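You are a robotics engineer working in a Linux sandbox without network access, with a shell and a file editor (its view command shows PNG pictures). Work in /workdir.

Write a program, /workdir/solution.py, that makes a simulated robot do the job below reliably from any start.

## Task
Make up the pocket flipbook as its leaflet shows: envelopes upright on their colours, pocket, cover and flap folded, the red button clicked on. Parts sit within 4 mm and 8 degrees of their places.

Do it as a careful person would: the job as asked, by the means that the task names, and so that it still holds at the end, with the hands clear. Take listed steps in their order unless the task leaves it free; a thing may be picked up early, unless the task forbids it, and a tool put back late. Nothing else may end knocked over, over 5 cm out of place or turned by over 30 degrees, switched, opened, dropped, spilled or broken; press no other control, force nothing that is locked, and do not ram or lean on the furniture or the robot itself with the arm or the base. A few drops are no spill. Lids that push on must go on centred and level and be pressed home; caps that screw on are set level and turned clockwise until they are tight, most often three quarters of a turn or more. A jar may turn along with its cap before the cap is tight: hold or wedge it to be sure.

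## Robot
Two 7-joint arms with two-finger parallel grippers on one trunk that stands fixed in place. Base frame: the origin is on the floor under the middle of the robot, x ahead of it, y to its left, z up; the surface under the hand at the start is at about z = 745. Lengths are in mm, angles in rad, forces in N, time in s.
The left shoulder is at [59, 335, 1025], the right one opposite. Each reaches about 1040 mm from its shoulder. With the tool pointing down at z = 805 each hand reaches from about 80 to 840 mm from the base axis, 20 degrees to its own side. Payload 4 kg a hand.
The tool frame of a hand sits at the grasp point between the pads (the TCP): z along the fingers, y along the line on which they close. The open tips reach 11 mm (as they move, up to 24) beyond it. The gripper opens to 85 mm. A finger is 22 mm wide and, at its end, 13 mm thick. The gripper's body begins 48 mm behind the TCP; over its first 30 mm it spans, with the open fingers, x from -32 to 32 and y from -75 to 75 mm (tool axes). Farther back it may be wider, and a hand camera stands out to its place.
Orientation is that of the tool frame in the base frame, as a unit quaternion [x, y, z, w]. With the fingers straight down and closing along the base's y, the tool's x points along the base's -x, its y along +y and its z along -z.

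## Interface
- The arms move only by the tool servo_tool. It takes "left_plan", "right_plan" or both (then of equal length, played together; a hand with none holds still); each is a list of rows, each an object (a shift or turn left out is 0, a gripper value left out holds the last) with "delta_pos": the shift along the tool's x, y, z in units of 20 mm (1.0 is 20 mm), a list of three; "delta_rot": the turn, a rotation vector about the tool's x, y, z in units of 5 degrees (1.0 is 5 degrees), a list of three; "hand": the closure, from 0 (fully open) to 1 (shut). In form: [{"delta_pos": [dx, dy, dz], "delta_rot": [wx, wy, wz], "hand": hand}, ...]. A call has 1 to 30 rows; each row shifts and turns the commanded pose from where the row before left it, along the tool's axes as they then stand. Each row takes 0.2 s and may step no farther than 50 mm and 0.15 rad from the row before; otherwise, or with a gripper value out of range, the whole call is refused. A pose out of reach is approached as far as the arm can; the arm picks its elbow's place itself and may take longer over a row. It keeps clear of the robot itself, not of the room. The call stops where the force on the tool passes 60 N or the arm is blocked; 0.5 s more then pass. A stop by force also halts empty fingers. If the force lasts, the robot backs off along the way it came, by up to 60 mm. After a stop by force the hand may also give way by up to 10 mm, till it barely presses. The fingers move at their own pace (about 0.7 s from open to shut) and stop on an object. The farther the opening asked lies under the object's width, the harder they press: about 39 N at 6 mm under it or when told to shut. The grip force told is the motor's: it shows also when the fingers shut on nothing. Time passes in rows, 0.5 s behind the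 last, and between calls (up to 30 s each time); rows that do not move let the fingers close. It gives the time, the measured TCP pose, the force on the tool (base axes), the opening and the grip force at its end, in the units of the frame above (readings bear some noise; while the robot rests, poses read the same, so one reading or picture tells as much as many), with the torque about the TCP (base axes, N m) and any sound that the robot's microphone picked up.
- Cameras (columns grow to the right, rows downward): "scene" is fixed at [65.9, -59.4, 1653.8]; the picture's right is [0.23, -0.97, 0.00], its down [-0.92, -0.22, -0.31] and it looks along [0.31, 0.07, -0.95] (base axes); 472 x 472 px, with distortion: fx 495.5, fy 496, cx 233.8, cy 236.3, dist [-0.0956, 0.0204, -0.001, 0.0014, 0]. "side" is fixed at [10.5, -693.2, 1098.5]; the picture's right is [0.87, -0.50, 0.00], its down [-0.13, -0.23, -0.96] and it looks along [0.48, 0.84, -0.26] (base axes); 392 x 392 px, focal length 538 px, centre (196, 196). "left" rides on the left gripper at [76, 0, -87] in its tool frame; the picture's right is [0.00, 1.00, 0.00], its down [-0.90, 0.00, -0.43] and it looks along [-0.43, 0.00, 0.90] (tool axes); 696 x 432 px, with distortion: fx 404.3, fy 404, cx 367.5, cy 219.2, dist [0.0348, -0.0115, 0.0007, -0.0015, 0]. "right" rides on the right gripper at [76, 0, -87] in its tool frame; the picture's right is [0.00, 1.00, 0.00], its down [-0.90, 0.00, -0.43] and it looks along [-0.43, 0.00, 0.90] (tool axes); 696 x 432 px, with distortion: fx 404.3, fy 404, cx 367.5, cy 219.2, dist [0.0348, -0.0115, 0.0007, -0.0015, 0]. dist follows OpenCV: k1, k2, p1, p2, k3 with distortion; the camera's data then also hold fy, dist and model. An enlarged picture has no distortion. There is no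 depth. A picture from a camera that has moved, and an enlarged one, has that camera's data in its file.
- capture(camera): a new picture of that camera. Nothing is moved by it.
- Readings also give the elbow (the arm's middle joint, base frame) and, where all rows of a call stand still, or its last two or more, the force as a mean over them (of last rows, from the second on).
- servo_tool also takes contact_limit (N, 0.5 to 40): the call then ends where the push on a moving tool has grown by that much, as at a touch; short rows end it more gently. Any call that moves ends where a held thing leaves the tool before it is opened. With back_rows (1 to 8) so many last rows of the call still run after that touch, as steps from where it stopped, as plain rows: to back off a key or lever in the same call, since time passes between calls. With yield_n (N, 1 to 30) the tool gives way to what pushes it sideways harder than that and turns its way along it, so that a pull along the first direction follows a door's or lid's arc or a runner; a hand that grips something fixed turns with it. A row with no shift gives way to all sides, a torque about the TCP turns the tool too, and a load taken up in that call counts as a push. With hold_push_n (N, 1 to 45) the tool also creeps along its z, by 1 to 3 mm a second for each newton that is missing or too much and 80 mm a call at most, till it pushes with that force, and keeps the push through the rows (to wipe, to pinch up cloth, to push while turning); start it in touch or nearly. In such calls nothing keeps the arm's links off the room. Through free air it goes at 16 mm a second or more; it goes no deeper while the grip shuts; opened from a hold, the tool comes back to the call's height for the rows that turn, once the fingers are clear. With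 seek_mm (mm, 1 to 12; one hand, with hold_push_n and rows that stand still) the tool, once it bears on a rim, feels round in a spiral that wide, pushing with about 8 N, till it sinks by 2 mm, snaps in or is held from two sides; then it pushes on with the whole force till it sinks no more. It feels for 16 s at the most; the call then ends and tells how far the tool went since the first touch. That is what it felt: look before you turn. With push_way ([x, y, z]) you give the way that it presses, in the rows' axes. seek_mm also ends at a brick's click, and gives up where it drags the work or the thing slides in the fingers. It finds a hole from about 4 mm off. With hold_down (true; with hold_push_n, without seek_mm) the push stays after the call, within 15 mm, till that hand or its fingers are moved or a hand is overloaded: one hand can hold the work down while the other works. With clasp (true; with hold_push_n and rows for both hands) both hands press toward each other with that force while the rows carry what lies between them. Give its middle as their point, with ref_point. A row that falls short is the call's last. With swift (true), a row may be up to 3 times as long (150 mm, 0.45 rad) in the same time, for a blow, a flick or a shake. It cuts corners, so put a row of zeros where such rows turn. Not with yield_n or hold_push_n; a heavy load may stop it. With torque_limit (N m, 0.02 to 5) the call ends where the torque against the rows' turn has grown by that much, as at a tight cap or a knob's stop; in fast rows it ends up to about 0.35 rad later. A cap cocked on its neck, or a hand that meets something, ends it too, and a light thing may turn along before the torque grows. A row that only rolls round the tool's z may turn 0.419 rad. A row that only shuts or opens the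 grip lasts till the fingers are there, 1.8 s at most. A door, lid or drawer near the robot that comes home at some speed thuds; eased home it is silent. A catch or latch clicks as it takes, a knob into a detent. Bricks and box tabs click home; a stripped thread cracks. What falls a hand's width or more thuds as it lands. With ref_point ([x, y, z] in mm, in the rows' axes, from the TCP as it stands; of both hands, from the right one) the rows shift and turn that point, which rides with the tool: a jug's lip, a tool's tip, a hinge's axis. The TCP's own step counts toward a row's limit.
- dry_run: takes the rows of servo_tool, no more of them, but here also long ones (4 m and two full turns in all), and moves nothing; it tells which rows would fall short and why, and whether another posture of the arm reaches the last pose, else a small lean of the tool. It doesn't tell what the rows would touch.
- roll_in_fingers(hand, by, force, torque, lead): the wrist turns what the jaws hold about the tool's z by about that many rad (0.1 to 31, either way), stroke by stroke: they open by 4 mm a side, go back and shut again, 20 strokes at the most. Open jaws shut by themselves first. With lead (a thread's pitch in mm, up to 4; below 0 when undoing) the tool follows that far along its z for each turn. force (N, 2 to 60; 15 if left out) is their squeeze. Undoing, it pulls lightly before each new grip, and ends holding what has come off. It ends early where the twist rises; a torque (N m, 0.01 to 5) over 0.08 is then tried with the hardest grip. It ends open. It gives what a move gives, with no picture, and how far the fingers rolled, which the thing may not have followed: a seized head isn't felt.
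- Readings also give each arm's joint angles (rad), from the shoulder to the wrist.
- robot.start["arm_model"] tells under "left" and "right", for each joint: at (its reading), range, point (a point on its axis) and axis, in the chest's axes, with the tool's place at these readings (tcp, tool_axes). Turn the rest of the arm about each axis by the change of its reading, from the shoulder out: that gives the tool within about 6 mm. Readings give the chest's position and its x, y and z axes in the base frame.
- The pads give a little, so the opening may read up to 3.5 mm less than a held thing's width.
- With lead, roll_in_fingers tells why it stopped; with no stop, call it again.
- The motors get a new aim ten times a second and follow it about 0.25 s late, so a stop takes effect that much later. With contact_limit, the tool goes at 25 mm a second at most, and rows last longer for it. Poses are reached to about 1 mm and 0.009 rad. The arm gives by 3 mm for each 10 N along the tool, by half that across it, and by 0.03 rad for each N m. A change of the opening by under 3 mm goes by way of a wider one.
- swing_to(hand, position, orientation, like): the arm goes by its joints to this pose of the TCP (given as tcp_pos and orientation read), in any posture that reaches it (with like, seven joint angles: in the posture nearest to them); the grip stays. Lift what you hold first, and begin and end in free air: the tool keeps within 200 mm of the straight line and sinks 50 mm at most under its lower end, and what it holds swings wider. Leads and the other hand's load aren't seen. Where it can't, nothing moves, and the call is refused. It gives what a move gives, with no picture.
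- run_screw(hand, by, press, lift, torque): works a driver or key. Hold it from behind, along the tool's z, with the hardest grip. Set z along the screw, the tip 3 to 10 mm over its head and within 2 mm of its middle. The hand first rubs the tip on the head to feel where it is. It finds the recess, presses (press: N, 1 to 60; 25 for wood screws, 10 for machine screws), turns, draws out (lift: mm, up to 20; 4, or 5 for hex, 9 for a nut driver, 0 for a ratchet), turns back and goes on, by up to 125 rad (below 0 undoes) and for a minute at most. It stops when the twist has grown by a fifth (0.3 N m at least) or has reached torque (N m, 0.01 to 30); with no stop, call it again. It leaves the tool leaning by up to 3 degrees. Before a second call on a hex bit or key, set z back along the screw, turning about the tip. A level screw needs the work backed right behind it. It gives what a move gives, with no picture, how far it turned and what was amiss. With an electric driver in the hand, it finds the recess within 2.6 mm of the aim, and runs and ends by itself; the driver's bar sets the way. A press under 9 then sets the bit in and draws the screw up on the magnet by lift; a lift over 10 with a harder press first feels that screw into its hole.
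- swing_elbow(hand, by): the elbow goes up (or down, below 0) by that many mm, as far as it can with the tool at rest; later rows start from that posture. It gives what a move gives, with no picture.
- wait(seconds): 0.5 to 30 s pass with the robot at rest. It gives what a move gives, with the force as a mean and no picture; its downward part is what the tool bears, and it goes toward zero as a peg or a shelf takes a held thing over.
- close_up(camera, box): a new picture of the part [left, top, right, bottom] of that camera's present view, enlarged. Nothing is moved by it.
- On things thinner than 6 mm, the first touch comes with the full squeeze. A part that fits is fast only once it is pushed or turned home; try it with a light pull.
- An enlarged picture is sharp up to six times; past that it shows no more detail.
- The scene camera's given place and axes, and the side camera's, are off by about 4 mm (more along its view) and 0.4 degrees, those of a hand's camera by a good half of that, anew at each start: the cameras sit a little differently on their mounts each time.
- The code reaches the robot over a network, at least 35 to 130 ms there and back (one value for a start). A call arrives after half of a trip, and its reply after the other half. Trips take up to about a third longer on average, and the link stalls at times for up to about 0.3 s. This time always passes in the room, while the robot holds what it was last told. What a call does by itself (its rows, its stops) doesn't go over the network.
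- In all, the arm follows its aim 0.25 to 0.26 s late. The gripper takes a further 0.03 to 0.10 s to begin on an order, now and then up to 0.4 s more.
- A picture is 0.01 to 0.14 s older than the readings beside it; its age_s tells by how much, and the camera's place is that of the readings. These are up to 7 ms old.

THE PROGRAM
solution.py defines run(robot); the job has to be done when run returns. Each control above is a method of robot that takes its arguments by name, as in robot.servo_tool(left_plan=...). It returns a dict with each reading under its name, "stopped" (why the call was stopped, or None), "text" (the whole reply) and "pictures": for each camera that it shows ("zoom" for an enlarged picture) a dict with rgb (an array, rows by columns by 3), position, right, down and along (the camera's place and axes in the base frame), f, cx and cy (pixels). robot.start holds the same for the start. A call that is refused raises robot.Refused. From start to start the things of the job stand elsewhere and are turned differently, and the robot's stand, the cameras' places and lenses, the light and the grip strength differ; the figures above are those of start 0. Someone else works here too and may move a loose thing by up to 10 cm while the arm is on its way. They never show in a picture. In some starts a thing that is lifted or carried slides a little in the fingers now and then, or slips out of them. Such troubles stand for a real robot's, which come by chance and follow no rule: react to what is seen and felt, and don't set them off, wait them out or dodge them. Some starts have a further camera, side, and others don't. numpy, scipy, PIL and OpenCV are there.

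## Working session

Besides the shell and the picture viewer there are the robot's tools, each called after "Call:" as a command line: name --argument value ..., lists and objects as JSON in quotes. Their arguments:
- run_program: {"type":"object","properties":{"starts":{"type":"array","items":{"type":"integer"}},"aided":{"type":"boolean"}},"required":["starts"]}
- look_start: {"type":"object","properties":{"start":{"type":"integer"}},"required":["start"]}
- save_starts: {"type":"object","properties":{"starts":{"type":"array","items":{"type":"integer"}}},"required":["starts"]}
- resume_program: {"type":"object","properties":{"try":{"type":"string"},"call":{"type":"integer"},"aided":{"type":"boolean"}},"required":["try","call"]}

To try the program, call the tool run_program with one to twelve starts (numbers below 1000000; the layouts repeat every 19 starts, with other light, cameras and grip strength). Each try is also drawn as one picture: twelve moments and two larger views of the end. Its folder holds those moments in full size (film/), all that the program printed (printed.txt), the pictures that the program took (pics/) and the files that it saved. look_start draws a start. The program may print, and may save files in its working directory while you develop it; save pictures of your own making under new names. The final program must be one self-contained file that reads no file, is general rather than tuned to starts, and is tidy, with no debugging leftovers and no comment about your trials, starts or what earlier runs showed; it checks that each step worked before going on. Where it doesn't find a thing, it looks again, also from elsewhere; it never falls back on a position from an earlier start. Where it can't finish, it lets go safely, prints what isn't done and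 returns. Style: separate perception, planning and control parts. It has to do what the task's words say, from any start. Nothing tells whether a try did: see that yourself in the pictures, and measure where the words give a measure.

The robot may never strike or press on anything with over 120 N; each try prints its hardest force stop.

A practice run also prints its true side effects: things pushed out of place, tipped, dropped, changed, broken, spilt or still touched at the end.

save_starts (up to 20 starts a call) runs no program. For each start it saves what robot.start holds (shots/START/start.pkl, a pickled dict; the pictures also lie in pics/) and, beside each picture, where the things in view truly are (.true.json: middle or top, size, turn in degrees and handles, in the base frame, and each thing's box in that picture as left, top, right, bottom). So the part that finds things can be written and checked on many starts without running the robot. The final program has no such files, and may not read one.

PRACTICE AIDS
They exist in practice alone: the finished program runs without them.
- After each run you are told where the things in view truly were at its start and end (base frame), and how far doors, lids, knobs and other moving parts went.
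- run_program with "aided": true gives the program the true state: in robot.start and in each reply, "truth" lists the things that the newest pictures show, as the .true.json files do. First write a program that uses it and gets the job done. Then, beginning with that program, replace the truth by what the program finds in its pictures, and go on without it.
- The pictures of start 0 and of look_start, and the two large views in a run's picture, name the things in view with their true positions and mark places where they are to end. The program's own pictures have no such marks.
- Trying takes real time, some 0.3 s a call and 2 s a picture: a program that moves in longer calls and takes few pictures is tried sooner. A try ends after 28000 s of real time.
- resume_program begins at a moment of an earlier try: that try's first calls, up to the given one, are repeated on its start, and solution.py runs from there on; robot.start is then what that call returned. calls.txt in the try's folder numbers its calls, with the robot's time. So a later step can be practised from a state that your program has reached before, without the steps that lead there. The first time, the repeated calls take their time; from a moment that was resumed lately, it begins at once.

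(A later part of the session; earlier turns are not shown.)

Call:
run_program --starts '[212,213,214,215,216,217,218,219,220,221,222,223]'

```text
start 212: the program ran to its end; ended at 655 s after 314 calls; force stops 0; side effects: none; picture: runs/102_start212/film.png
truly, at the start (base frame, mm): scored flipbook middle [452.0, -33.0, 755.0], turned -86.0 degrees; hook-backed envelope middle [480.0, 137.0, 759.0], turned -80.0 degrees; hook-backed envelope middle [407.0, -232.0, 759.0], turned -90.0 degrees; hook-backed envelope middle [493.0, -233.0, 759.0], turned -90.0 degrees; hook-backed envelope middle [395.0, 122.0, 759.0], turned -80.0 degrees; closure button middle [461.0, -135.0, 751.0], turned -157.0 degrees; snowy roof middle [472.0, 248.0, 775.0], turned -90.0 degrees; window wall middle [569.0, 280.0, 780.0], turned -90.0 degrees; tall fir half middle [631.0, 260.0, 797.0], turned -90.0 degrees; envelope rest middle [438.0, 130.0, 751.0], turned 10.0 degrees; gable wall middle [631.0, 344.0, 806.0], turned -90.0 degrees; short fir half middle [569.0, 364.0, 785.0], turned -90.0 degrees; battery tea light middle [370.0, 255.0, 763.0], turned -90.0 degrees; scored flipbook cover middle [446.0, 60.0, 751.0], turned to 6.9 degrees (shut 90.0, open 0.0); envelope rest middle [450.0, -233.0, 751.0], turned 0.0 degrees; scored flipbook spine middle [449.0, 14.0, 746.0], turned to -0.0 degrees (shut 90.0, open 0.0)
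truly, at the end (base frame, mm): scored flipbook middle [460.0, -70.0, 755.0], turned -87.0 degrees; hook-backed envelope middle [490.0, -65.0, 753.0], turned 94.0 degrees; hook-backed envelope middle [428.0, -68.0, 753.0], turned 93.0 degrees; hook-backed envelope middle [490.0, -69.0, 748.0], turned -87.0 degrees; hook-backed envelope middle [428.0, -71.0, 748.0], turned -87.0 degrees; closure button middle [461.0, -89.0, 764.0], turned 71.0 degrees; village base middle [400.0, 480.0, 754.0], turned -90.0 degrees; battery tea light middle [370.0, 255.0, 763.0], turned -90.0 degrees; snowy roof middle [472.0, 248.0, 775.0], turned -90.0 degrees; short fir half middle [569.0, 364.0, 785.0], turned -90.0 degrees; envelope rest middle [450.0, -233.0, 751.0], turned 0.0 degrees; window wall middle [569.0, 280.0, 780.0], turned -90.0 degrees; gable wall middle [631.0, 344.0, 806.0], turned -90.0 degrees; card holder middle [600.0, 480.0, 752.0], turned -90.0 degrees; envelope rest middle [437.0, 133.0, 751.0], turned 10.0 degrees; tall fir half middle [631.0, 260.0, 797.0], turned -90.0 degrees
truly, parts that move: scored flipbook cover turns from 90 (shut) to 0 (open) degrees: 6.9 at the start, 2.8 to 99.1 on the way, 98.1 at the end; scored flipbook spine turns from 90 (shut) to 0 (open) degrees: -0 at the start, -3.1 to 99.9 on the way, 81.6 at the end; scored flipbook closure flap turns from 90 (shut) to 0 (open) degrees: 22 at the start, -0.2 to 90.5 on the way, 83.2 at the end; scored flipbook gusset turns from 90 (shut) to 0 (open) degrees: -0 at the start, -0 to 97.3 on the way, 92.3 at the end; scored flipbook wing turns from 90 (shut) to 0 (open) degrees: -0 at the start, -5 to 107.8 on the way, 95.7 at the end; scored flipbook pocket turns from 90 (shut) to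 0 (open) degrees: 20 at the start, 14.7 to 93.7 on the way, 86.6 at the end
The flipbook is made up.

start 213: the program ran to its end; ended at 576 s after 292 calls; force stops 0; side effects: none; picture: runs/102_start213/film.png
truly, at the start (base frame, mm): scored flipbook middle [521.0, -45.0, 755.0], turned -111.0 degrees; hook-backed envelope middle [748.0, 43.0, 759.0], turned -132.0 degrees; hook-backed envelope middle [397.0, -134.0, 759.0], turned -134.0 degrees; hook-backed envelope middle [459.0, -194.0, 759.0], turned -134.0 degrees; hook-backed envelope middle [684.0, 101.0, 759.0], turned -132.0 degrees; closure button middle [407.0, -9.0, 751.0], turned 132.0 degrees; scored flipbook closure flap middle [496.0, -111.0, 752.0], turned to 22.0 degrees (shut 90.0, open 0.0); envelope rest middle [428.0, -164.0, 751.0], turned -44.0 degrees; scored flipbook wing middle [504.0, -91.0, 746.0], turned to -0.0 degrees (shut 90.0, open 0.0); pocket flipbook leaflet middle [744.0, -286.0, 878.0], turned -134.0 degrees; scored flipbook pocket middle [443.0, -28.0, 751.0], turned to 20.0 degrees (shut 90.0, open 0.0); scored flipbook gusset middle [462.0, -23.0, 746.0], turned to -0.0 degrees (shut 90.0, open 0.0); scored flipbook spine middle [538.0, -1.0, 746.0], turned to -0.0 degrees (shut 90.0, open 0.0); scored flipbook cover middle [554.0, 42.0, 751.0], turned to 6.9 degrees (shut 90.0, open 0.0); battery tea light middle [689.0, 237.0, 763.0], turned -135.0 degrees; envelope rest middle [716.0, 72.0, 751.0], turned -42.0 degrees
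truly, at the end (base frame, mm): scored flipbook middle [523.0, -52.0, 755.0], turned -111.0 degrees; hook-backed envelope middle [552.0, -60.0, 753.0], turned 69.0 degrees; hook-backed envelope middle [495.0, -37.0, 753.0], turned 69.0 degrees; hook-backed envelope middle [553.0, -62.0, 748.0], turned -111.0 degrees; hook-backed envelope middle [494.0, -40.0, 748.0], turned -111.0 degrees; closure button middle [516.0, -69.0, 764.0], turned 81.0 degrees; envelope rest middle [428.0, -164.0, 751.0], turned -44.0 degrees
truly, parts that move: scored flipbook closure flap turns from 90 (shut) to 0 (open) degrees: 22 at the start, -0.1 to 88.4 on the way, 85.5 at the end; scored flipbook wing turns from 90 (shut) to 0 (open) degrees: -0 at the start, -2.2 to 109.1 on the way, 93.5 at the end; scored flipbook pocket turns from 90 (shut) to 0 (open) degrees: 20 at the start, 11.8 to 93.9 on the way, 83.4 at the end; scored flipbook gusset turns from 90 (shut) to 0 (open) degrees: -0 at the start, -0 to 99.1 on the way, 95.4 at the end; scored flipbook spine turns from 90 (shut) to 0 (open) degrees: -0 at the start, -3.1 to 99.9 on the way, 81.8 at the end; scored flipbook cover turns from 90 (shut) to 0 (open) degrees: 6.9 at the start, 2.9 to 105.2 on the way, 97.8 at the end
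The flipbook is made up.

start 214: the program ran to its end; ended at 585 s after 294 calls; force stops 0; side effects: none; picture: runs/102_start214/film.png
truly, at the start (base frame, mm): scored flipbook middle [381.0, -38.0, 755.0], turned -96.0 degrees; hook-backed envelope middle [412.0, 212.0, 759.0], turned -87.0 degrees; hook-backed envelope middle [297.0, -158.0, 759.0], turned -106.0 degrees; hook-backed envelope middle [379.0, -182.0, 759.0], turned -106.0 degrees; hook-backed envelope middle [326.0, 207.0, 759.0], turned -87.0 degrees; closure button middle [276.0, 118.0, 751.0], turned 149.0 degrees; envelope rest middle [369.0, 210.0, 751.0], turned 3.0 degrees; snowy roof middle [372.0, 298.0, 775.0], turned -90.0 degrees; pocket flipbook leaflet middle [608.0, 22.0, 878.0], turned -77.0 degrees; window wall middle [469.0, 330.0, 780.0], turned -90.0 degrees; tall fir half middle [531.0, 310.0, 797.0], turned -90.0 degrees; scored flipbook cover middle [391.0, 55.0, 751.0], turned to 6.9 degrees (shut 90.0, open 0.0); scored flipbook spine middle [386.0, 9.0, 746.0], turned to -0.0 degrees (shut 90.0, open 0.0); gable wall middle [531.0, 394.0, 806.0], turned -90.0 degrees; envelope rest middle [338.0, -170.0, 751.0], turned -16.0 degrees; scored flipbook closure flap middle [374.0, -108.0, 752.0], turned to 22.0 degrees (shut 90.0, open 0.0)
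truly, at the end (base frame, mm): scored flipbook middle [383.0, -28.0, 755.0], turned -96.0 degrees; hook-backed envelope middle [415.0, -29.0, 753.0], turned 83.0 degrees; hook-backed envelope middle [353.0, -23.0, 753.0], turned 84.0 degrees; hook-backed envelope middle [415.0, -30.0, 748.0], turned -97.0 degrees; hook-backed envelope middle [353.0, -24.0, 748.0], turned -96.0 degrees; closure button middle [381.0, -46.0, 764.0], turned 98.0 degrees; door wall middle [469.0, 498.0, 796.0], turned -90.0 degrees; short fir half middle [469.0, 414.0, 785.0], turned -90.0 degrees; snowy roof middle [372.0, 298.0, 775.0], turned -90.0 degrees; village base middle [300.0, 530.0, 754.0], turned -90.0 degrees; window wall middle [469.0, 330.0, 780.0], turned -90.0 degrees; battery tea light middle [270.0, 305.0, 763.0], turned -90.0 degrees; gable wall middle [531.0, 394.0, 806.0], turned -90.0 degrees; window wall middle [469.0, 582.0, 790.0], turned -90.0 degrees; window wall middle [531.0, 478.0, 790.0], turned -90.0 degrees; tall fir half middle [531.0, 310.0, 797.0], turned -90.0 degrees
truly, parts that move: scored flipbook cover turns from 90 (shut) to 0 (open) degrees: 6.9 at the start, 2.9 to 91.8 on the way, 90 at the end; scored flipbook spine turns from 90 (shut) to 0 (open) degrees: -0 at the start, -3.2 to 100 on the way, 89.7 at the end; scored flipbook closure flap turns from 90 (shut) to 0 (open) degrees: 22 at the start, -0.3 to 89.2 on the way, 86.2 at the end; scored flipbook wing turns from 90 (shut) to 0 (open) degrees: -0 at the start, -2 to 104.4 on the way, 92.8 at the end; scored flipbook gusset turns from 90 (shut) to 0 (open) degrees: -0 at the start, -0 to 91.2 on the way, 88.4 at the end; scored flipbook pocket turns from 90 (shut) to 0 (open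) degrees: 20 at the start, 13.8 to 94.3 on the way, 90.4 at the end
The flipbook is made up.

start 215: the program ran to its end; ended at 586 s after 306 calls; force stops 0; side effects: none; picture: runs/102_start215/film.png
truly, at the start (base frame, mm): scored flipbook middle [456.0, 78.0, 755.0], turned -67.0 degrees; hook-backed envelope middle [435.0, 290.0, 759.0], turned -93.0 degrees; hook-backed envelope middle [393.0, -70.0, 759.0], turned -85.0 degrees; hook-backed envelope middle [478.0, -63.0, 759.0], turned -85.0 degrees; hook-backed envelope middle [349.0, 294.0, 759.0], turned -93.0 degrees; closure button middle [369.0, -135.0, 751.0], turned 19.0 degrees; envelope rest middle [435.0, -66.0, 751.0], turned 5.0 degrees; scored flipbook closure flap middle [483.0, 13.0, 752.0], turned to 22.0 degrees (shut 90.0, open 0.0); scored flipbook wing middle [475.0, 33.0, 746.0], turned to -0.0 degrees (shut 90.0, open 0.0); scored flipbook pocket middle [388.0, 37.0, 751.0], turned to 20.0 degrees (shut 90.0, open 0.0); snowy roof middle [422.0, 398.0, 775.0], turned -90.0 degrees; scored flipbook gusset middle [399.0, 54.0, 746.0], turned to -0.0 degrees (shut 90.0, open 0.0); window wall middle [519.0, 430.0, 780.0], turned -90.0 degrees; envelope rest middle [392.0, 292.0, 751.0], turned -3.0 degrees; tall fir half middle [581.0, 410.0, 797.0], turned -90.0 degrees; pocket flipbook leaflet middle [714.0, 133.0, 878.0], turned -92.0 degrees
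truly, at the end (base frame, mm): scored flipbook middle [455.0, 79.0, 755.0], turned -67.0 degrees; hook-backed envelope middle [482.0, 93.0, 753.0], turned 113.0 degrees; hook-backed envelope middle [425.0, 69.0, 753.0], turned 113.0 degrees; hook-backed envelope middle [485.0, 92.0, 748.0], turned -68.0 degrees; hook-backed envelope middle [426.0, 67.0, 748.0], turned -67.0 degrees; closure button middle [462.0, 61.0, 764.0], turned 9.0 degrees; snowy roof middle [422.0, 398.0, 775.0], turned -90.0 degrees; battery tea light middle [320.0, 405.0, 763.0], turned -90.0 degrees; window wall middle [519.0, 430.0, 780.0], turned -90.0 degrees; envelope rest middle [392.0, 292.0, 751.0], turned -3.0 degrees; short fir half middle [519.0, 514.0, 785.0], turned -90.0 degrees; village base middle [350.0, 630.0, 754.0], turned -90.0 degrees; gable wall middle [581.0, 494.0, 806.0], turned -90.0 degrees; door wall middle [519.0, 598.0, 796.0], turned -90.0 degrees; tall fir half middle [581.0, 410.0, 797.0], turned -90.0 degrees; window wall middle [581.0, 578.0, 790.0], turned -90.0 degrees
truly, parts that move: scored flipbook closure flap turns from 90 (shut) to 0 (open) degrees: 22 at the start, -0.2 to 98.9 on the way, 96.4 at the end; scored flipbook wing turns from 90 (shut) to 0 (open) degrees: -0 at the start, -2.2 to 98 on the way, 82.6 at the end; scored flipbook pocket turns from 90 (shut) to 0 (open) degrees: 20 at the start, 19.1 to 97.4 on the way, 88.1 at the end; scored flipbook gusset turns from 90 (shut) to 0 (open) degrees: -0 at the start, -0 to 97.8 on the way, 90.8 at the end; scored flipbook spine turns from 90 (shut) to 0 (open) degrees: -0 at the start, -3.2 to 99.9 on the way, 91.1 at the end; scored flipbook cover turns from 90 (shut) to 0 (open)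 degrees: 6.9 at the start, 2.8 to 97.9 on the way, 88.6 at the end
The flipbook is made up.

start 216: the program ran to its end; ended at 519 s after 287 calls; force stops 0; side effects: none; picture: runs/102_start216/film.png
truly, at the start (base frame, mm): scored flipbook middle [372.0, 70.0, 755.0], turned -110.0 degrees; hook-backed envelope middle [348.0, 257.0, 759.0], turned -77.0 degrees; hook-backed envelope middle [298.0, -104.0, 759.0], turned -111.0 degrees; hook-backed envelope middle [378.0, -136.0, 759.0], turned -111.0 degrees; hook-backed envelope middle [265.0, 237.0, 759.0], turned -77.0 degrees; closure button middle [504.0, -165.0, 751.0], turned -15.0 degrees; pocket flipbook leaflet middle [661.0, 51.0, 878.0], turned -89.0 degrees; gable wall middle [531.0, 444.0, 806.0], turned -90.0 degrees; tall fir half middle [531.0, 360.0, 797.0], turned -90.0 degrees; window wall middle [469.0, 380.0, 780.0], turned -90.0 degrees; short fir half middle [469.0, 464.0, 785.0], turned -90.0 degrees; window wall middle [531.0, 528.0, 790.0], turned -90.0 degrees; envelope rest middle [338.0, -120.0, 751.0], turned -21.0 degrees; door wall middle [469.0, 548.0, 796.0], turned -90.0 degrees; scored flipbook closure flap middle [348.0, 4.0, 752.0], turned to 22.0 degrees (shut 90.0, open 0.0); snowy roof middle [372.0, 348.0, 775.0], turned -90.0 degrees
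truly, at the end (base frame, mm): scored flipbook middle [370.0, 67.0, 755.0], turned -110.0 degrees; hook-backed envelope middle [401.0, 58.0, 753.0], turned 70.0 degrees; hook-backed envelope middle [342.0, 78.0, 753.0], turned 69.0 degrees; hook-backed envelope middle [400.0, 57.0, 748.0], turned -111.0 degrees; hook-backed envelope middle [340.0, 77.0, 748.0], turned -110.0 degrees; closure button middle [363.0, 49.0, 764.0], turned 11.0 degrees; snowy roof middle [372.0, 348.0, 775.0], turned -90.0 degrees; short fir half middle [469.0, 464.0, 785.0], turned -90.0 degrees; window wall middle [469.0, 380.0, 780.0], turned -90.0 degrees; battery tea light middle [270.0, 355.0, 763.0], turned -90.0 degrees; door wall middle [469.0, 548.0, 796.0], turned -90.0 degrees; gable wall middle [531.0, 444.0, 806.0], turned -90.0 degrees; village base middle [300.0, 580.0, 754.0], turned -90.0 degrees; tall fir half middle [531.0, 360.0, 797.0], turned -90.0 degrees; window wall middle [531.0, 528.0, 790.0], turned -90.0 degrees; envelope rest middle [307.0, 247.0, 751.0], turned 13.0 degrees
truly, parts that move: scored flipbook closure flap turns from 90 (shut) to 0 (open) degrees: 22 at the start, -0.1 to 91.2 on the way, 88.6 at the end; scored flipbook spine turns from 90 (shut) to 0 (open) degrees: -0 at the start, -3.2 to 99.9 on the way, 91.1 at the end; scored flipbook cover turns from 90 (shut) to 0 (open) degrees: 6.9 at the start, 2.9 to 94 on the way, 88.6 at the end; scored flipbook gusset turns from 90 (shut) to 0 (open) degrees: -0 at the start, -0 to 90.1 on the way, 86.3 at the end; scored flipbook wing turns from 90 (shut) to 0 (open) degrees: -0 at the start, -2.2 to 104 on the way, 90.4 at the end; scored flipbook pocket turns from 90 (shut) to 0 (open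) degrees: 20 at the start, 14.7 to 93.8 on the way, 92.5 at the end
The flipbook is made up.

start 217: the program ran to its end; ended at 747 s after 342 calls; force stops 0; side effects: none; picture: runs/102_start217/film.png
truly, at the start (base frame, mm): scored flipbook middle [342.0, -61.0, 755.0], turned -105.0 degrees; hook-backed envelope middle [364.0, 118.0, 759.0], turned -103.0 degrees; hook-backed envelope middle [304.0, -247.0, 759.0], turned -89.0 degrees; hook-backed envelope middle [390.0, -245.0, 759.0], turned -89.0 degrees; hook-backed envelope middle [280.0, 137.0, 759.0], turned -103.0 degrees; closure button middle [303.0, -178.0, 751.0], turned -86.0 degrees; pocket flipbook leaflet middle [636.0, -39.0, 878.0], turned -86.0 degrees; tall fir half middle [531.0, 260.0, 797.0], turned -90.0 degrees; envelope rest middle [347.0, -246.0, 751.0], turned 1.0 degrees; window wall middle [469.0, 280.0, 780.0], turned -90.0 degrees; scored flipbook cover middle [366.0, 29.0, 751.0], turned to 6.9 degrees (shut 90.0, open 0.0); scored flipbook spine middle [354.0, -15.0, 746.0], turned to -0.0 degrees (shut 90.0, open 0.0); snowy roof middle [372.0, 248.0, 775.0], turned -90.0 degrees; gable wall middle [531.0, 344.0, 806.0], turned -90.0 degrees; envelope rest middle [322.0, 128.0, 751.0], turned -13.0 degrees; short fir half middle [469.0, 364.0, 785.0], turned -90.0 degrees
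truly, at the end (base frame, mm): scored flipbook middle [378.0, -54.0, 755.0], turned -96.0 degrees; hook-backed envelope middle [409.0, -56.0, 753.0], turned 83.0 degrees; hook-backed envelope middle [348.0, -49.0, 753.0], turned 84.0 degrees; hook-backed envelope middle [410.0, -57.0, 748.0], turned -96.0 degrees; hook-backed envelope middle [348.0, -51.0, 748.0], turned -96.0 degrees; closure button middle [376.0, -73.0, 764.0], turned -46.0 degrees; door wall middle [469.0, 448.0, 796.0], turned -90.0 degrees; village base middle [300.0, 480.0, 754.0], turned -90.0 degrees; short fir half middle [469.0, 364.0, 785.0], turned -90.0 degrees; window wall middle [469.0, 532.0, 790.0], turned -90.0 degrees; window wall middle [531.0, 428.0, 790.0], turned -90.0 degrees; gable wall middle [531.0, 344.0, 806.0], turned -90.0 degrees; snowy roof middle [372.0, 248.0, 775.0], turned -90.0 degrees; window wall middle [469.0, 280.0, 780.0], turned -90.0 degrees; gable wall middle [531.0, 512.0, 796.0], turned -90.0 degrees; card holder middle [500.0, 480.0, 752.0], turned -90.0 degrees
truly, parts that move: scored flipbook cover turns from 90 (shut) to 0 (open) degrees: 6.9 at the start, 2.8 to 93.9 on the way, 90.7 at the end; scored flipbook spine turns from 90 (shut) to 0 (open) degrees: -0 at the start, -3.2 to 99.9 on the way, 89 at the end; scored flipbook gusset turns from 90 (shut) to 0 (open) degrees: -0 at the start, -0 to 88.1 on the way, 80.2 at the end; scored flipbook wing turns from 90 (shut) to 0 (open) degrees: -0 at the start, -1.7 to 105.5 on the way, 90.4 at the end; scored flipbook pocket turns from 90 (shut) to 0 (open) degrees: 20 at the start, 19.2 to 100.1 on the way, 98.5 at the end; scored flipbook closure flap turns from 90 (shut) to 0 (open) degrees: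 22 at the start, -0.2 to 91.9 on the way, 88.7 at the end
The flipbook is made up.

start 218: the program ran to its end; ended at 562 s after 280 calls; force stops 0; side effects: none; picture: runs/102_start218/film.png
truly, at the start (base frame, mm): scored flipbook middle [387.0, 105.0, 755.0], turned -99.0 degrees; hook-backed envelope middle [418.0, 290.0, 759.0], turned -99.0 degrees; hook-backed envelope middle [325.0, -104.0, 759.0], turned -74.0 degrees; hook-backed envelope middle [408.0, -80.0, 759.0], turned -74.0 degrees; hook-backed envelope middle [333.0, 304.0, 759.0], turned -99.0 degrees; closure button middle [489.0, 64.0, 751.0], turned -100.0 degrees; envelope rest middle [366.0, -92.0, 751.0], turned 16.0 degrees; scored flipbook closure flap middle [376.0, 35.0, 752.0], turned to 22.0 degrees (shut 90.0, open 0.0); window wall middle [519.0, 430.0, 780.0], turned -90.0 degrees; scored flipbook wing middle [379.0, 57.0, 746.0], turned to -0.0 degrees (shut 90.0, open 0.0); tall fir half middle [581.0, 410.0, 797.0], turned -90.0 degrees; pocket flipbook leaflet middle [666.0, 77.0, 878.0], turned -85.0 degrees; gable wall middle [581.0, 494.0, 806.0], turned -90.0 degrees; snowy roof middle [422.0, 398.0, 775.0], turned -90.0 degrees; short fir half middle [519.0, 514.0, 785.0], turned -90.0 degrees; scored flipbook pocket middle [307.0, 105.0, 751.0], turned to 20.0 degrees (shut 90.0, open 0.0)
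truly, at the end (base frame, mm): scored flipbook middle [382.0, 96.0, 755.0], turned -99.0 degrees; hook-backed envelope middle [413.0, 93.0, 753.0], turned 81.0 degrees; hook-backed envelope middle [352.0, 102.0, 753.0], turned 81.0 degrees; hook-backed envelope middle [413.0, 92.0, 748.0], turned -99.0 degrees; hook-backed envelope middle [351.0, 101.0, 748.0], turned -98.0 degrees; closure button middle [379.0, 77.0, 764.0], turned -78.0 degrees; snowy roof middle [422.0, 398.0, 775.0], turned -90.0 degrees; battery tea light middle [320.0, 405.0, 763.0], turned -90.0 degrees; window wall middle [519.0, 430.0, 780.0], turned -90.0 degrees; envelope rest middle [376.0, 297.0, 751.0], turned -9.0 degrees; short fir half middle [519.0, 514.0, 785.0], turned -90.0 degrees; village base middle [350.0, 630.0, 754.0], turned -90.0 degrees; gable wall middle [581.0, 494.0, 806.0], turned -90.0 degrees; tall fir half middle [581.0, 410.0, 797.0], turned -90.0 degrees; card holder middle [550.0, 630.0, 752.0], turned -90.0 degrees; scored flipbook spine middle [388.0, 139.0, 750.0], turned to 88.7 degrees (shut 90.0, open 0.0)
truly, parts that move: scored flipbook closure flap turns from 90 (shut) to 0 (open) degrees: 22 at the start, -0.1 to 91.3 on the way, 89.3 at the end; scored flipbook wing turns from 90 (shut) to 0 (open) degrees: -0 at the start, -2 to 102.6 on the way, 89.8 at the end; scored flipbook pocket turns from 90 (shut) to 0 (open) degrees: 20 at the start, 16.3 to 94.8 on the way, 91.6 at the end; scored flipbook cover turns from 90 (shut) to 0 (open) degrees: 6.9 at the start, 2.8 to 94.5 on the way, 91 at the end; scored flipbook spine turns from 90 (shut) to 0 (open) degrees: -0 at the start, -3.2 to 99.9 on the way, 88.7 at the end; scored flipbook gusset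 turns from 90 (shut) to 0 (open) degrees: -0 at the start, -0 to 90.6 on the way, 87.2 at the end
The flipbook is made up.

start 219: the program ran to its end; ended at 544 s after 293 calls; force stops 0; side effects: none; picture: runs/102_start219/film.png
truly, at the start (base frame, mm): scored flipbook middle [428.0, 43.0, 755.0], turned -67.0 degrees; hook-backed envelope middle [527.0, 235.0, 759.0], turned -103.0 degrees; hook-backed envelope middle [409.0, -122.0, 759.0], turned -86.0 degrees; hook-backed envelope middle [495.0, -117.0, 759.0], turned -86.0 degrees; hook-backed envelope middle [443.0, 255.0, 759.0], turned -103.0 degrees; closure button middle [338.0, -78.0, 751.0], turned -162.0 degrees; snowy roof middle [472.0, 348.0, 775.0], turned -90.0 degrees; envelope rest middle [485.0, 245.0, 751.0], turned -13.0 degrees; window wall middle [569.0, 380.0, 780.0], turned -90.0 degrees; envelope rest middle [452.0, -120.0, 751.0], turned 4.0 degrees; scored flipbook closure flap middle [455.0, -22.0, 752.0], turned to 22.0 degrees (shut 90.0, open 0.0); tall fir half middle [631.0, 360.0, 797.0], turned -90.0 degrees; scored flipbook wing middle [447.0, -1.0, 746.0], turned to -0.0 degrees (shut 90.0, open 0.0); battery tea light middle [370.0, 355.0, 763.0], turned -90.0 degrees; scored flipbook cover middle [393.0, 130.0, 751.0], turned to 6.9 degrees (shut 90.0, open 0.0); scored flipbook pocket middle [360.0, 3.0, 751.0], turned to 20.0 degrees (shut 90.0, open 0.0)
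truly, at the end (base frame, mm): scored flipbook middle [427.0, 39.0, 755.0], turned -68.0 degrees; hook-backed envelope middle [457.0, 54.0, 753.0], turned 112.0 degrees; hook-backed envelope middle [399.0, 30.0, 753.0], turned 113.0 degrees; hook-backed envelope middle [457.0, 52.0, 748.0], turned -68.0 degrees; hook-backed envelope middle [399.0, 27.0, 748.0], turned -68.0 degrees; closure button middle [435.0, 21.0, 764.0], turned -171.0 degrees; battery tea light middle [370.0, 355.0, 763.0], turned -90.0 degrees; snowy roof middle [472.0, 348.0, 775.0], turned -90.0 degrees; village base middle [400.0, 580.0, 754.0], turned -90.0 degrees; short fir half middle [569.0, 464.0, 785.0], turned -90.0 degrees; window wall middle [569.0, 380.0, 780.0], turned -90.0 degrees; envelope rest middle [485.0, 245.0, 751.0], turned -13.0 degrees; gable wall middle [631.0, 444.0, 806.0], turned -90.0 degrees; tall fir half middle [631.0, 360.0, 797.0], turned -90.0 degrees; card holder middle [600.0, 580.0, 752.0], turned -90.0 degrees; envelope rest middle [452.0, -120.0, 751.0], turned 4.0 degrees
truly, parts that move: scored flipbook closure flap turns from 90 (shut) to 0 (open) degrees: 22 at the start, -0.1 to 96.7 on the way, 94.9 at the end; scored flipbook wing turns from 90 (shut) to 0 (open) degrees: -0 at the start, -2.1 to 103.6 on the way, 84.1 at the end; scored flipbook cover turns from 90 (shut) to 0 (open) degrees: 6.9 at the start, 2.9 to 99.7 on the way, 92.2 at the end; scored flipbook pocket turns from 90 (shut) to 0 (open) degrees: 20 at the start, 11.2 to 93.2 on the way, 78.3 at the end; scored flipbook gusset turns from 90 (shut) to 0 (open) degrees: -0 at the start, -0 to 107.5 on the way, 100.3 at the end; scored flipbook spine turns from 90 (shut)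 to 0 (open) degrees: -0 at the start, -3.2 to 99.8 on the way, 87.5 at the end
The flipbook is made up.

start 220: the program ran to its end; ended at 673 s after 325 calls; force stops 0; side effects: none; picture: runs/102_start220/film.png
truly, at the start (base frame, mm): scored flipbook middle [373.0, -65.0, 755.0], turned -92.0 degrees; hook-backed envelope middle [446.0, 160.0, 759.0], turned -91.0 degrees; hook-backed envelope middle [263.0, -203.0, 759.0], turned -93.0 degrees; hook-backed envelope middle [349.0, -208.0, 759.0], turned -93.0 degrees; hook-backed envelope middle [360.0, 162.0, 759.0], turned -91.0 degrees; closure button middle [480.0, 88.0, 751.0], turned -111.0 degrees; pocket flipbook leaflet middle [658.0, 9.0, 878.0], turned -76.0 degrees; tall fir half middle [531.0, 310.0, 797.0], turned -90.0 degrees; envelope rest middle [403.0, 161.0, 751.0], turned -1.0 degrees; window wall middle [469.0, 330.0, 780.0], turned -90.0 degrees; scored flipbook cover middle [375.0, 29.0, 751.0], turned to 6.9 degrees (shut 90.0, open 0.0); snowy roof middle [372.0, 298.0, 775.0], turned -90.0 degrees; gable wall middle [531.0, 394.0, 806.0], turned -90.0 degrees; scored flipbook spine middle [374.0, -17.0, 746.0], turned to -0.0 degrees (shut 90.0, open 0.0); envelope rest middle [306.0, -206.0, 751.0], turned -3.0 degrees; scored flipbook closure flap middle [370.0, -135.0, 752.0], turned to 22.0 degrees (shut 90.0, open 0.0)
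truly, at the end (base frame, mm): scored flipbook middle [378.0, -51.0, 755.0], turned -93.0 degrees; hook-backed envelope middle [410.0, -49.0, 753.0], turned 87.0 degrees; hook-backed envelope middle [348.0, -46.0, 753.0], turned 87.0 degrees; hook-backed envelope middle [409.0, -51.0, 748.0], turned -93.0 degrees; hook-backed envelope middle [347.0, -49.0, 748.0], turned -94.0 degrees; closure button middle [377.0, -70.0, 764.0], turned -68.0 degrees; short fir half middle [469.0, 414.0, 785.0], turned -90.0 degrees; door wall middle [469.0, 498.0, 796.0], turned -90.0 degrees; snowy roof middle [372.0, 298.0, 775.0], turned -90.0 degrees; village base middle [300.0, 530.0, 754.0], turned -90.0 degrees; window wall middle [469.0, 330.0, 780.0], turned -90.0 degrees; battery tea light middle [270.0, 305.0, 763.0], turned -90.0 degrees; gable wall middle [531.0, 394.0, 806.0], turned -90.0 degrees; window wall middle [469.0, 582.0, 790.0], turned -90.0 degrees; window wall middle [531.0, 478.0, 790.0], turned -90.0 degrees; tall fir half middle [531.0, 310.0, 797.0], turned -90.0 degrees
truly, parts that move: scored flipbook cover turns from 90 (shut) to 0 (open) degrees: 6.9 at the start, 2.8 to 99.9 on the way, 96.6 at the end; scored flipbook spine turns from 90 (shut) to 0 (open) degrees: -0 at the start, -3.2 to 99.8 on the way, 83 at the end; scored flipbook closure flap turns from 90 (shut) to 0 (open) degrees: 22 at the start, -0.2 to 92.1 on the way, 90.1 at the end; scored flipbook gusset turns from 90 (shut) to 0 (open) degrees: -0 at the start, -0 to 86.5 on the way, 82.1 at the end; scored flipbook pocket turns from 90 (shut) to 0 (open) degrees: 20 at the start, 18.3 to 98.3 on the way, 96.6 at the end; scored flipbook wing turns from 90 (shut) to 0 (open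) degrees: -0 at the start, -1.6 to 105.3 on the way, 89 at the end
The flipbook is made up.

start 221: the program ran to its end; ended at 705 s after 332 calls; force stops 0; side effects: none; picture: runs/102_start221/film.png
truly, at the start (base frame, mm): scored flipbook middle [481.0, -29.0, 755.0], turned -109.0 degrees; hook-backed envelope middle [483.0, 156.0, 759.0], turned -87.0 degrees; hook-backed envelope middle [431.0, -257.0, 759.0], turned -75.0 degrees; hook-backed envelope middle [514.0, -235.0, 759.0], turned -75.0 degrees; hook-backed envelope middle [397.0, 151.0, 759.0], turned -87.0 degrees; closure button middle [338.0, 53.0, 751.0], turned -123.0 degrees; envelope rest middle [440.0, 153.0, 751.0], turned 3.0 degrees; scored flipbook cover middle [511.0, 60.0, 751.0], turned to 6.9 degrees (shut 90.0, open 0.0); snowy roof middle [472.0, 248.0, 775.0], turned -90.0 degrees; scored flipbook spine middle [496.0, 16.0, 746.0], turned to -0.0 degrees (shut 90.0, open 0.0); scored flipbook pocket middle [403.0, -14.0, 751.0], turned to 20.0 degrees (shut 90.0, open 0.0); scored flipbook gusset middle [422.0, -9.0, 746.0], turned to -0.0 degrees (shut 90.0, open 0.0); envelope rest middle [472.0, -246.0, 751.0], turned 15.0 degrees; battery tea light middle [370.0, 255.0, 763.0], turned -90.0 degrees; window wall middle [569.0, 280.0, 780.0], turned -90.0 degrees; scored flipbook wing middle [466.0, -75.0, 746.0], turned to -0.0 degrees (shut 90.0, open 0.0)
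truly, at the end (base frame, mm): scored flipbook middle [427.0, -35.0, 755.0], turned -108.0 degrees; hook-backed envelope middle [486.0, 43.0, 750.0], turned -109.0 degrees; hook-backed envelope middle [427.0, 62.0, 750.0], turned -109.0 degrees; hook-backed envelope middle [457.0, -45.0, 748.0], turned -109.0 degrees; hook-backed envelope middle [399.0, -25.0, 748.0], turned -109.0 degrees; closure button middle [589.0, 24.0, 751.0], turned -123.0 degrees; village base middle [400.0, 480.0, 754.0], turned -90.0 degrees; battery tea light middle [370.0, 255.0, 763.0], turned -90.0 degrees; door wall middle [569.0, 448.0, 796.0], turned -90.0 degrees; snowy roof middle [472.0, 248.0, 775.0], turned -90.0 degrees; short fir half middle [569.0, 364.0, 785.0], turned -90.0 degrees; window wall middle [569.0, 532.0, 790.0], turned -90.0 degrees; envelope rest middle [472.0, -246.0, 751.0], turned 15.0 degrees; window wall middle [569.0, 280.0, 780.0], turned -90.0 degrees; window wall middle [631.0, 428.0, 790.0], turned -90.0 degrees; gable wall middle [631.0, 344.0, 806.0], turned -90.0 degrees
truly, parts that move: scored flipbook cover turns from 90 (shut) to 0 (open) degrees: 6.9 at the start, -0.1 to 6.9 on the way, 3.3 at the end; scored flipbook spine turns from 90 (shut) to 0 (open) degrees: -0 at the start, -2.7 to 0.5 on the way, -0.3 at the end; scored flipbook pocket turns from 90 (shut) to 0 (open) degrees: 20 at the start, -0.8 to 20 on the way, 6.2 at the end; scored flipbook gusset turns from 90 (shut) to 0 (open) degrees: -0 at the start, -4.1 to 1 on the way, 1 at the end; scored flipbook wing turns from 90 (shut) to 0 (open) degrees: -0 at the start, -0 to 0.6 on the way, 0.6 at the end; scored flipbook closure flap turns from 90 (shut) to 0 (open) degrees: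 22 at the start, 22 to 22 on the way, 22 at the end
Stopped, as the pocket did not fold over. Not done: the pocket, the cover, the flap, the button, the last check.

start 222: the program ran to its end; ended at 768 s after 341 calls; force stops 0; side effects: none; picture: runs/102_start222/film.png
truly, at the start (base frame, mm): scored flipbook middle [381.0, -88.0, 755.0], turned -74.0 degrees; hook-backed envelope middle [397.0, 87.0, 759.0], turned -91.0 degrees; hook-backed envelope middle [323.0, -283.0, 759.0], turned -106.0 degrees; hook-backed envelope middle [405.0, -306.0, 759.0], turned -106.0 degrees; hook-backed envelope middle [311.0, 88.0, 759.0], turned -91.0 degrees; closure button middle [279.0, -41.0, 751.0], turned -109.0 degrees; scored flipbook cover middle [355.0, 1.0, 751.0], turned to 6.9 degrees (shut 90.0, open 0.0); envelope rest middle [354.0, 87.0, 751.0], turned -1.0 degrees; scored flipbook spine middle [368.0, -42.0, 746.0], turned to -0.0 degrees (shut 90.0, open 0.0); snowy roof middle [372.0, 198.0, 775.0], turned -90.0 degrees; scored flipbook gusset middle [321.0, -106.0, 746.0], turned to -0.0 degrees (shut 90.0, open 0.0); scored flipbook pocket middle [309.0, -121.0, 751.0], turned to 20.0 degrees (shut 90.0, open 0.0); scored flipbook wing middle [395.0, -135.0, 746.0], turned to -0.0 degrees (shut 90.0, open 0.0); scored flipbook closure flap middle [401.0, -156.0, 752.0], turned to 22.0 degrees (shut 90.0, open 0.0); window wall middle [469.0, 230.0, 780.0], turned -90.0 degrees; envelope rest middle [364.0, -294.0, 751.0], turned -16.0 degrees
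truly, at the end (base frame, mm): scored flipbook middle [412.0, -93.0, 755.0], turned -94.0 degrees; hook-backed envelope middle [443.0, -92.0, 753.0], turned 86.0 degrees; hook-backed envelope middle [383.0, -90.0, 753.0], turned 86.0 degrees; hook-backed envelope middle [443.0, -95.0, 748.0], turned -94.0 degrees; hook-backed envelope middle [381.0, -90.0, 748.0], turned -94.0 degrees; closure button middle [411.0, -112.0, 764.0], turned 68.0 degrees; village base middle [300.0, 430.0, 754.0], turned -90.0 degrees; door wall middle [469.0, 398.0, 796.0], turned -90.0 degrees; short fir half middle [469.0, 314.0, 785.0], turned -90.0 degrees; envelope rest middle [364.0, -294.0, 751.0], turned -16.0 degrees; window wall middle [531.0, 378.0, 790.0], turned -90.0 degrees; card holder middle [500.0, 430.0, 752.0], turned -90.0 degrees; gable wall middle [531.0, 294.0, 806.0], turned -90.0 degrees; window wall middle [469.0, 230.0, 780.0], turned -90.0 degrees; snowy roof middle [372.0, 198.0, 775.0], turned -90.0 degrees; battery tea light middle [270.0, 205.0, 763.0], turned -90.0 degrees
truly, parts that move: scored flipbook cover turns from 90 (shut) to 0 (open) degrees: 6.9 at the start, 1.6 to 101.2 on the way, 90.5 at the end; scored flipbook spine turns from 90 (shut) to 0 (open) degrees: -0 at the start, -3.2 to 99.9 on the way, 89.2 at the end; scored flipbook gusset turns from 90 (shut) to 0 (open) degrees: -0 at the start, -0 to 101.8 on the way, 98 at the end; scored flipbook pocket turns from 90 (shut) to 0 (open) degrees: 20 at the start, 12.9 to 93.1 on the way, 80.7 at the end; scored flipbook wing turns from 90 (shut) to 0 (open) degrees: -0 at the start, -1.7 to 103.9 on the way, 92.3 at the end; scored flipbook closure flap turns from 90 (shut) to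 0 (open) degrees: 22 at the start, -0.3 to 90.2 on the way, 86.7 at the end
The flipbook is made up.

start 223: the program ran to its end; ended at 605 s after 301 calls; force stops 0; side effects: none; picture: runs/102_start223/film.png
truly, at the start (base frame, mm): scored flipbook middle [382.0, -55.0, 755.0], turned -86.0 degrees; hook-backed envelope middle [420.0, 162.0, 759.0], turned -96.0 degrees; hook-backed envelope middle [269.0, -161.0, 759.0], turned -114.0 degrees; hook-backed envelope middle [347.0, -196.0, 759.0], turned -114.0 degrees; hook-backed envelope middle [335.0, 170.0, 759.0], turned -96.0 degrees; closure button middle [237.0, 56.0, 751.0], turned -135.0 degrees; tall fir half middle [531.0, 310.0, 797.0], turned -90.0 degrees; window wall middle [469.0, 330.0, 780.0], turned -90.0 degrees; envelope rest middle [377.0, 166.0, 751.0], turned -6.0 degrees; pocket flipbook leaflet middle [661.0, -1.0, 878.0], turned -102.0 degrees; snowy roof middle [372.0, 298.0, 775.0], turned -90.0 degrees; gable wall middle [531.0, 394.0, 806.0], turned -90.0 degrees; scored flipbook closure flap middle [387.0, -125.0, 752.0], turned to 22.0 degrees (shut 90.0, open 0.0); scored flipbook cover middle [376.0, 38.0, 751.0], turned to 6.9 degrees (shut 90.0, open 0.0); scored flipbook wing middle [386.0, -103.0, 746.0], turned to -0.0 degrees (shut 90.0, open 0.0); short fir half middle [469.0, 414.0, 785.0], turned -90.0 degrees
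truly, at the end (base frame, mm): scored flipbook middle [381.0, -52.0, 755.0], turned -87.0 degrees; hook-backed envelope middle [412.0, -47.0, 753.0], turned 93.0 degrees; hook-backed envelope middle [350.0, -50.0, 753.0], turned 93.0 degrees; hook-backed envelope middle [413.0, -51.0, 748.0], turned -87.0 degrees; hook-backed envelope middle [349.0, -53.0, 748.0], turned -87.0 degrees; closure button middle [382.0, -71.0, 764.0], turned 138.0 degrees; door wall middle [469.0, 498.0, 796.0], turned -90.0 degrees; short fir half middle [469.0, 414.0, 785.0], turned -90.0 degrees; snowy roof middle [372.0, 298.0, 775.0], turned -90.0 degrees; village base middle [300.0, 530.0, 754.0], turned -90.0 degrees; window wall middle [469.0, 330.0, 780.0], turned -90.0 degrees; battery tea light middle [270.0, 305.0, 763.0], turned -90.0 degrees; gable wall middle [531.0, 394.0, 806.0], turned -90.0 degrees; window wall middle [531.0, 478.0, 790.0], turned -90.0 degrees; tall fir half middle [531.0, 310.0, 797.0], turned -90.0 degrees; card holder middle [500.0, 530.0, 752.0], turned -90.0 degrees
truly, parts that move: scored flipbook closure flap turns from 90 (shut) to 0 (open) degrees: 22 at the start, -0.2 to 94.4 on the way, 91.4 at the end; scored flipbook cover turns from 90 (shut) to 0 (open) degrees: 6.9 at the start, 2.9 to 96.5 on the way, 93 at the end; scored flipbook wing turns from 90 (shut) to 0 (open) degrees: -0 at the start, -1.9 to 106.7 on the way, 87.7 at the end; scored flipbook spine turns from 90 (shut) to 0 (open) degrees: -0 at the start, -3.2 to 99.9 on the way, 86.7 at the end; scored flipbook gusset turns from 90 (shut) to 0 (open) degrees: -0 at the start, -0 to 86.2 on the way, 82.1 at the end; scored flipbook pocket turns from 90 (shut) to 0 (open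) degrees: 20 at the start, 20 to 99.6 on the way, 96.6 at the end
The flipbook is made up.
```

View /workdir/runs/102_start221/film.png

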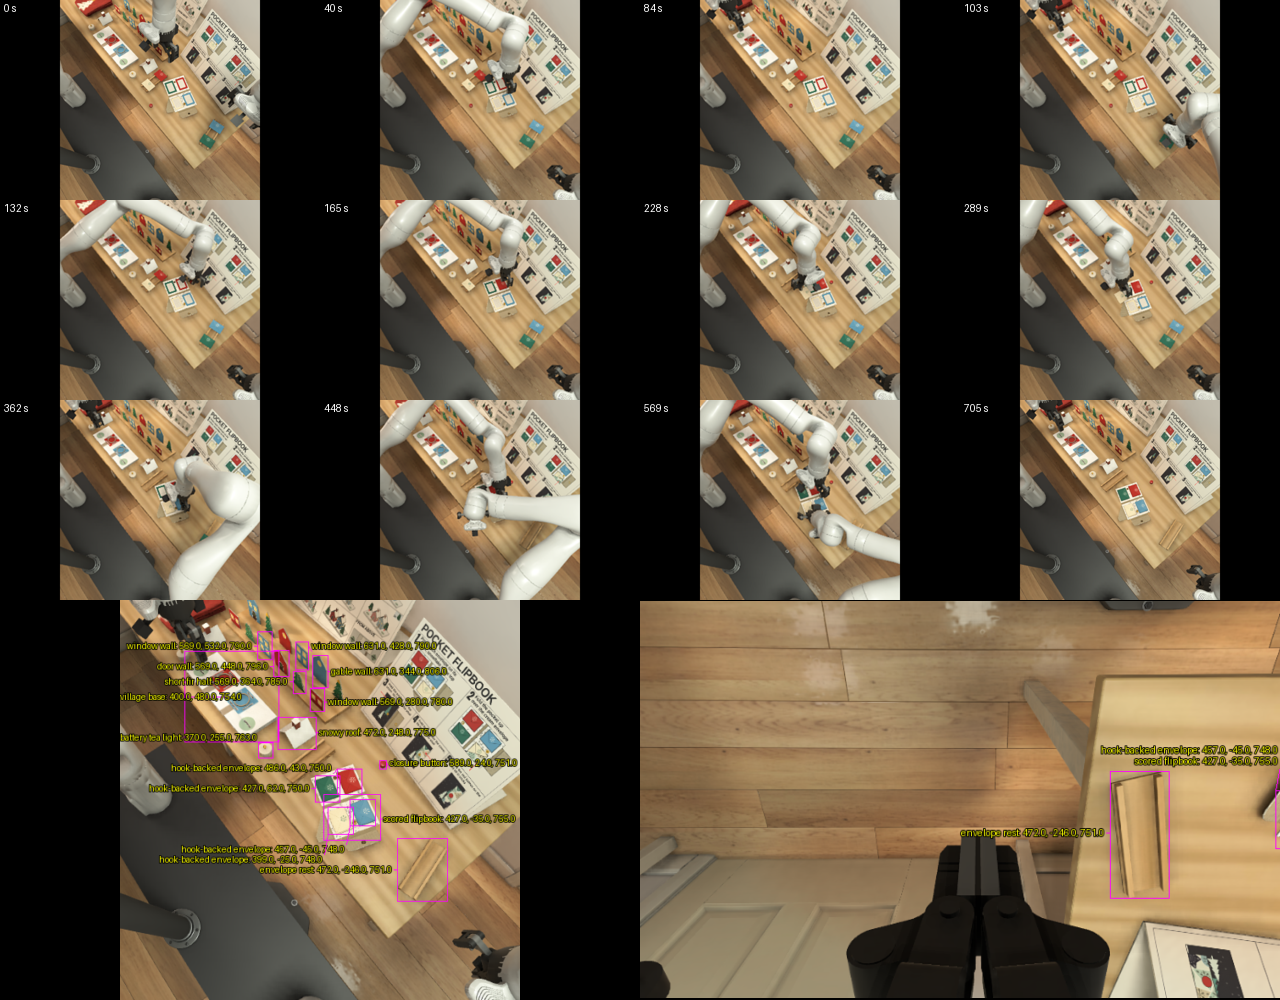

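```bash
cd /workdir && ls runs/102_start221 runs/102_start221/pics | head -120; sed -n 1,400p runs/102_start221/calls.txt | cut -c1-170 | sed -n 150,335p
```

```text
runs/102_start221:
calls.txt
film
film.png
pics
printed.txt
solution.py

runs/102_start221/pics:
000_left.json
000_left.png
000_right.json
000_right.png
000_scene.json
000_scene.png
000_side.json
000_side.png
004_scene.json
004_scene.png
007_left.json
007_left.png
009_left.json
009_left.png
012_left.json
012_left.png
017_right.json
017_right.png
019_right.json
019_right.png
022_right.json
022_right.png
025_scene.json
025_scene.png
028_left.json
028_left.png
030_left.json
030_left.png
034_right.json
034_right.png
037_right.json
037_right.png
041_left.json
041_left.png
045_left.json
045_left.png
047_left.json
047_left.png
062_left.json
062_left.png
066_left.json
066_left.png
068_left.json
068_left.png
078_left.json
078_left.png
080_left.json
080_left.png
087_left.json
087_left.png
097_left.json
097_left.png
099_left.json
099_left.png
110_left.json
110_left.png
112_left.json
112_left.png
115_left.json
115_left.png
129_left.json
129_left.png
132_left.json
132_left.png
141_left.json
141_left.png
144_left.json
144_left.png
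156_left.json
156_left.png
159_left.json
159_left.png
168_left.json
168_left.png
171_left.json
171_left.png
181_left.json
181_left.png
183_left.json
183_left.png
192_left.json
192_left.png
202_right.json
202_right.png
204_right.json
204_right.png
210_right.json
210_right.png
212_right.json
212_right.png
221_right.json
221_right.png
230_right.json
230_right.png
232_right.json
232_right.png
241_right.json
241_right.png
243_right.json
243_right.png
250_right.json
250_right.png
259_left.json
259_left.png
262_left.json
262_left.png
266_left.json
266_left.png
289_left.json
289_left.png
291_left.json
150 316.9 s servo_tool
151 318.1 s servo_tool
152 319.3 s servo_tool
153 319.4 s capture
154 321.8 s servo_tool
155 321.8 s capture
156 322.7 s servo_tool
157 323.5 s servo_tool
158 324.2 s servo_tool
159 325.0 s servo_tool
160 326.7 s servo_tool
161 327.7 s servo_tool
162 329.1 s servo_tool
163 329.2 s capture
164 332.1 s servo_tool
165 333.3 s servo_tool
166 335.1 s servo_tool
167 336.3 s servo_tool
168 337.7 s servo_tool
169 343.4 s swing_to
170 344.6 s servo_tool
171 348.5 s swing_to
172 348.6 s capture
173 349.9 s servo_tool
174 349.9 s capture
175 351.6 s servo_tool
176 352.4 s servo_tool
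177 353.6 s servo_tool
178 354.7 s servo_tool
179 357.7 s servo_tool
180 357.8 s capture
181 360.3 s servo_tool
182 360.3 s capture
183 361.2 s servo_tool
184 361.9 s servo_tool
185 362.7 s servo_tool
186 363.5 s servo_tool
187 365.1 s servo_tool
188 366.3 s servo_tool
189 367.8 s servo_tool
190 367.9 s capture
191 370.8 s servo_tool
192 372.0 s servo_tool
193 373.8 s servo_tool
194 375.0 s servo_tool
195 376.5 s servo_tool
196 378.5 s servo_tool
197 381.6 s swing_to
198 381.7 s capture
199 383.0 s servo_tool
200 383.1 s capture
201 384.7 s servo_tool
202 385.6 s servo_tool
203 386.4 s servo_tool
204 387.2 s servo_tool
205 387.9 s servo_tool
206 389.3 s servo_tool
207 390.5 s servo_tool
208 393.5 s servo_tool
209 393.6 s capture
210 395.9 s servo_tool
211 396.0 s capture
212 396.9 s servo_tool
213 397.6 s servo_tool
214 399.6 s servo_tool
215 400.7 s servo_tool
216 402.1 s servo_tool
217 402.2 s capture
218 405.1 s servo_tool
219 406.3 s servo_tool
220 408.0 s servo_tool
221 409.2 s servo_tool
222 410.5 s servo_tool
223 416.4 s swing_to
224 418.0 s servo_tool
225 423.2 s swing_to
226 423.3 s capture
227 425.6 s swing_to
228 425.6 s capture
229 431.2 s servo_tool
230 433.6 s swing_to
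231 435.1 s servo_tool
232 435.2 s capture
233 437.6 s servo_tool
234 438.9 s servo_tool
235 443.5 s swing_to
236 445.0 s servo_tool
237 446.0 s servo_tool
238 446.8 s servo_tool
239 447.6 s servo_tool
240 448.4 s servo_tool
241 452.1 s servo_tool
242 454.7 s servo_tool
243 456.2 s servo_tool
244 458.1 s servo_tool
245 459.1 s servo_tool
246 463.1 s servo_tool
247 465.2 s servo_tool
248 466.4 s servo_tool
249 468.0 s servo_tool
250 469.5 s servo_tool
251 471.2 s servo_tool
252 473.6 s swing_to
253 473.7 s capture
254 478.4 s swing_to
255 478.4 s capture
256 491.5 s swing_to
257 493.0 s swing_to
258 493.0 s capture
259 496.2 s servo_tool
260 511.8 s swing_to
261 515.7 s swing_to
262 521.0 s swing_to
263 521.1 s capture
264 523.4 s swing_to
265 523.5 s capture
266 527.2 s servo_tool
267 529.5 s swing_to
268 530.9 s servo_tool
269 531.0 s capture
270 533.3 s servo_tool
271 534.5 s servo_tool
272 539.0 s swing_to
273 540.5 s servo_tool
274 541.5 s servo_tool
275 542.3 s servo_tool
276 543.1 s servo_tool
277 543.9 s servo_tool
278 547.7 s servo_tool
279 550.2 s servo_tool
280 551.6 s servo_tool
281 553.6 s servo_tool
282 554.6 s servo_tool
283 558.6 s servo_tool
284 560.7 s servo_tool
285 561.8 s servo_tool
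286 563.4 s servo_tool
287 564.9 s servo_tool
288 566.7 s servo_tool
289 569.0 s swing_to
290 569.0 s capture
291 573.6 s swing_to
292 573.7 s capture
293 586.9 s swing_to
294 587.0 s capture
295 590.0 s servo_tool
296 605.7 s swing_to
297 609.6 s swing_to
298 614.9 s swing_to
299 615.0 s capture
300 617.3 s swing_to
301 617.4 s capture
302 621.1 s servo_tool
303 623.4 s swing_to
304 624.8 s servo_tool
305 624.9 s capture
306 627.2 s servo_tool
307 628.4 s servo_tool
308 633.0 s swing_to
309 634.5 s servo_tool
310 635.5 s servo_tool
311 636.3 s servo_tool
312 637.1 s servo_tool
313 641.1 s servo_tool
314 644.0 s servo_tool
315 645.5 s servo_tool
316 647.5 s servo_tool
317 648.5 s servo_tool
318 652.4 s servo_tool
319 654.6 s servo_tool
320 655.8 s servo_tool
321 657.4 s servo_tool
322 658.8 s servo_tool
323 660.4 s servo_tool
324 663.4 s swing_to
325 663.5 s capture
326 668.8 s swing_to
327 668.9 s capture
328 682.1 s swing_to
329 682.2 s capture
330 685.6 s servo_tool
331 701.2 s swing_to
332 705.2 s swing_to
```

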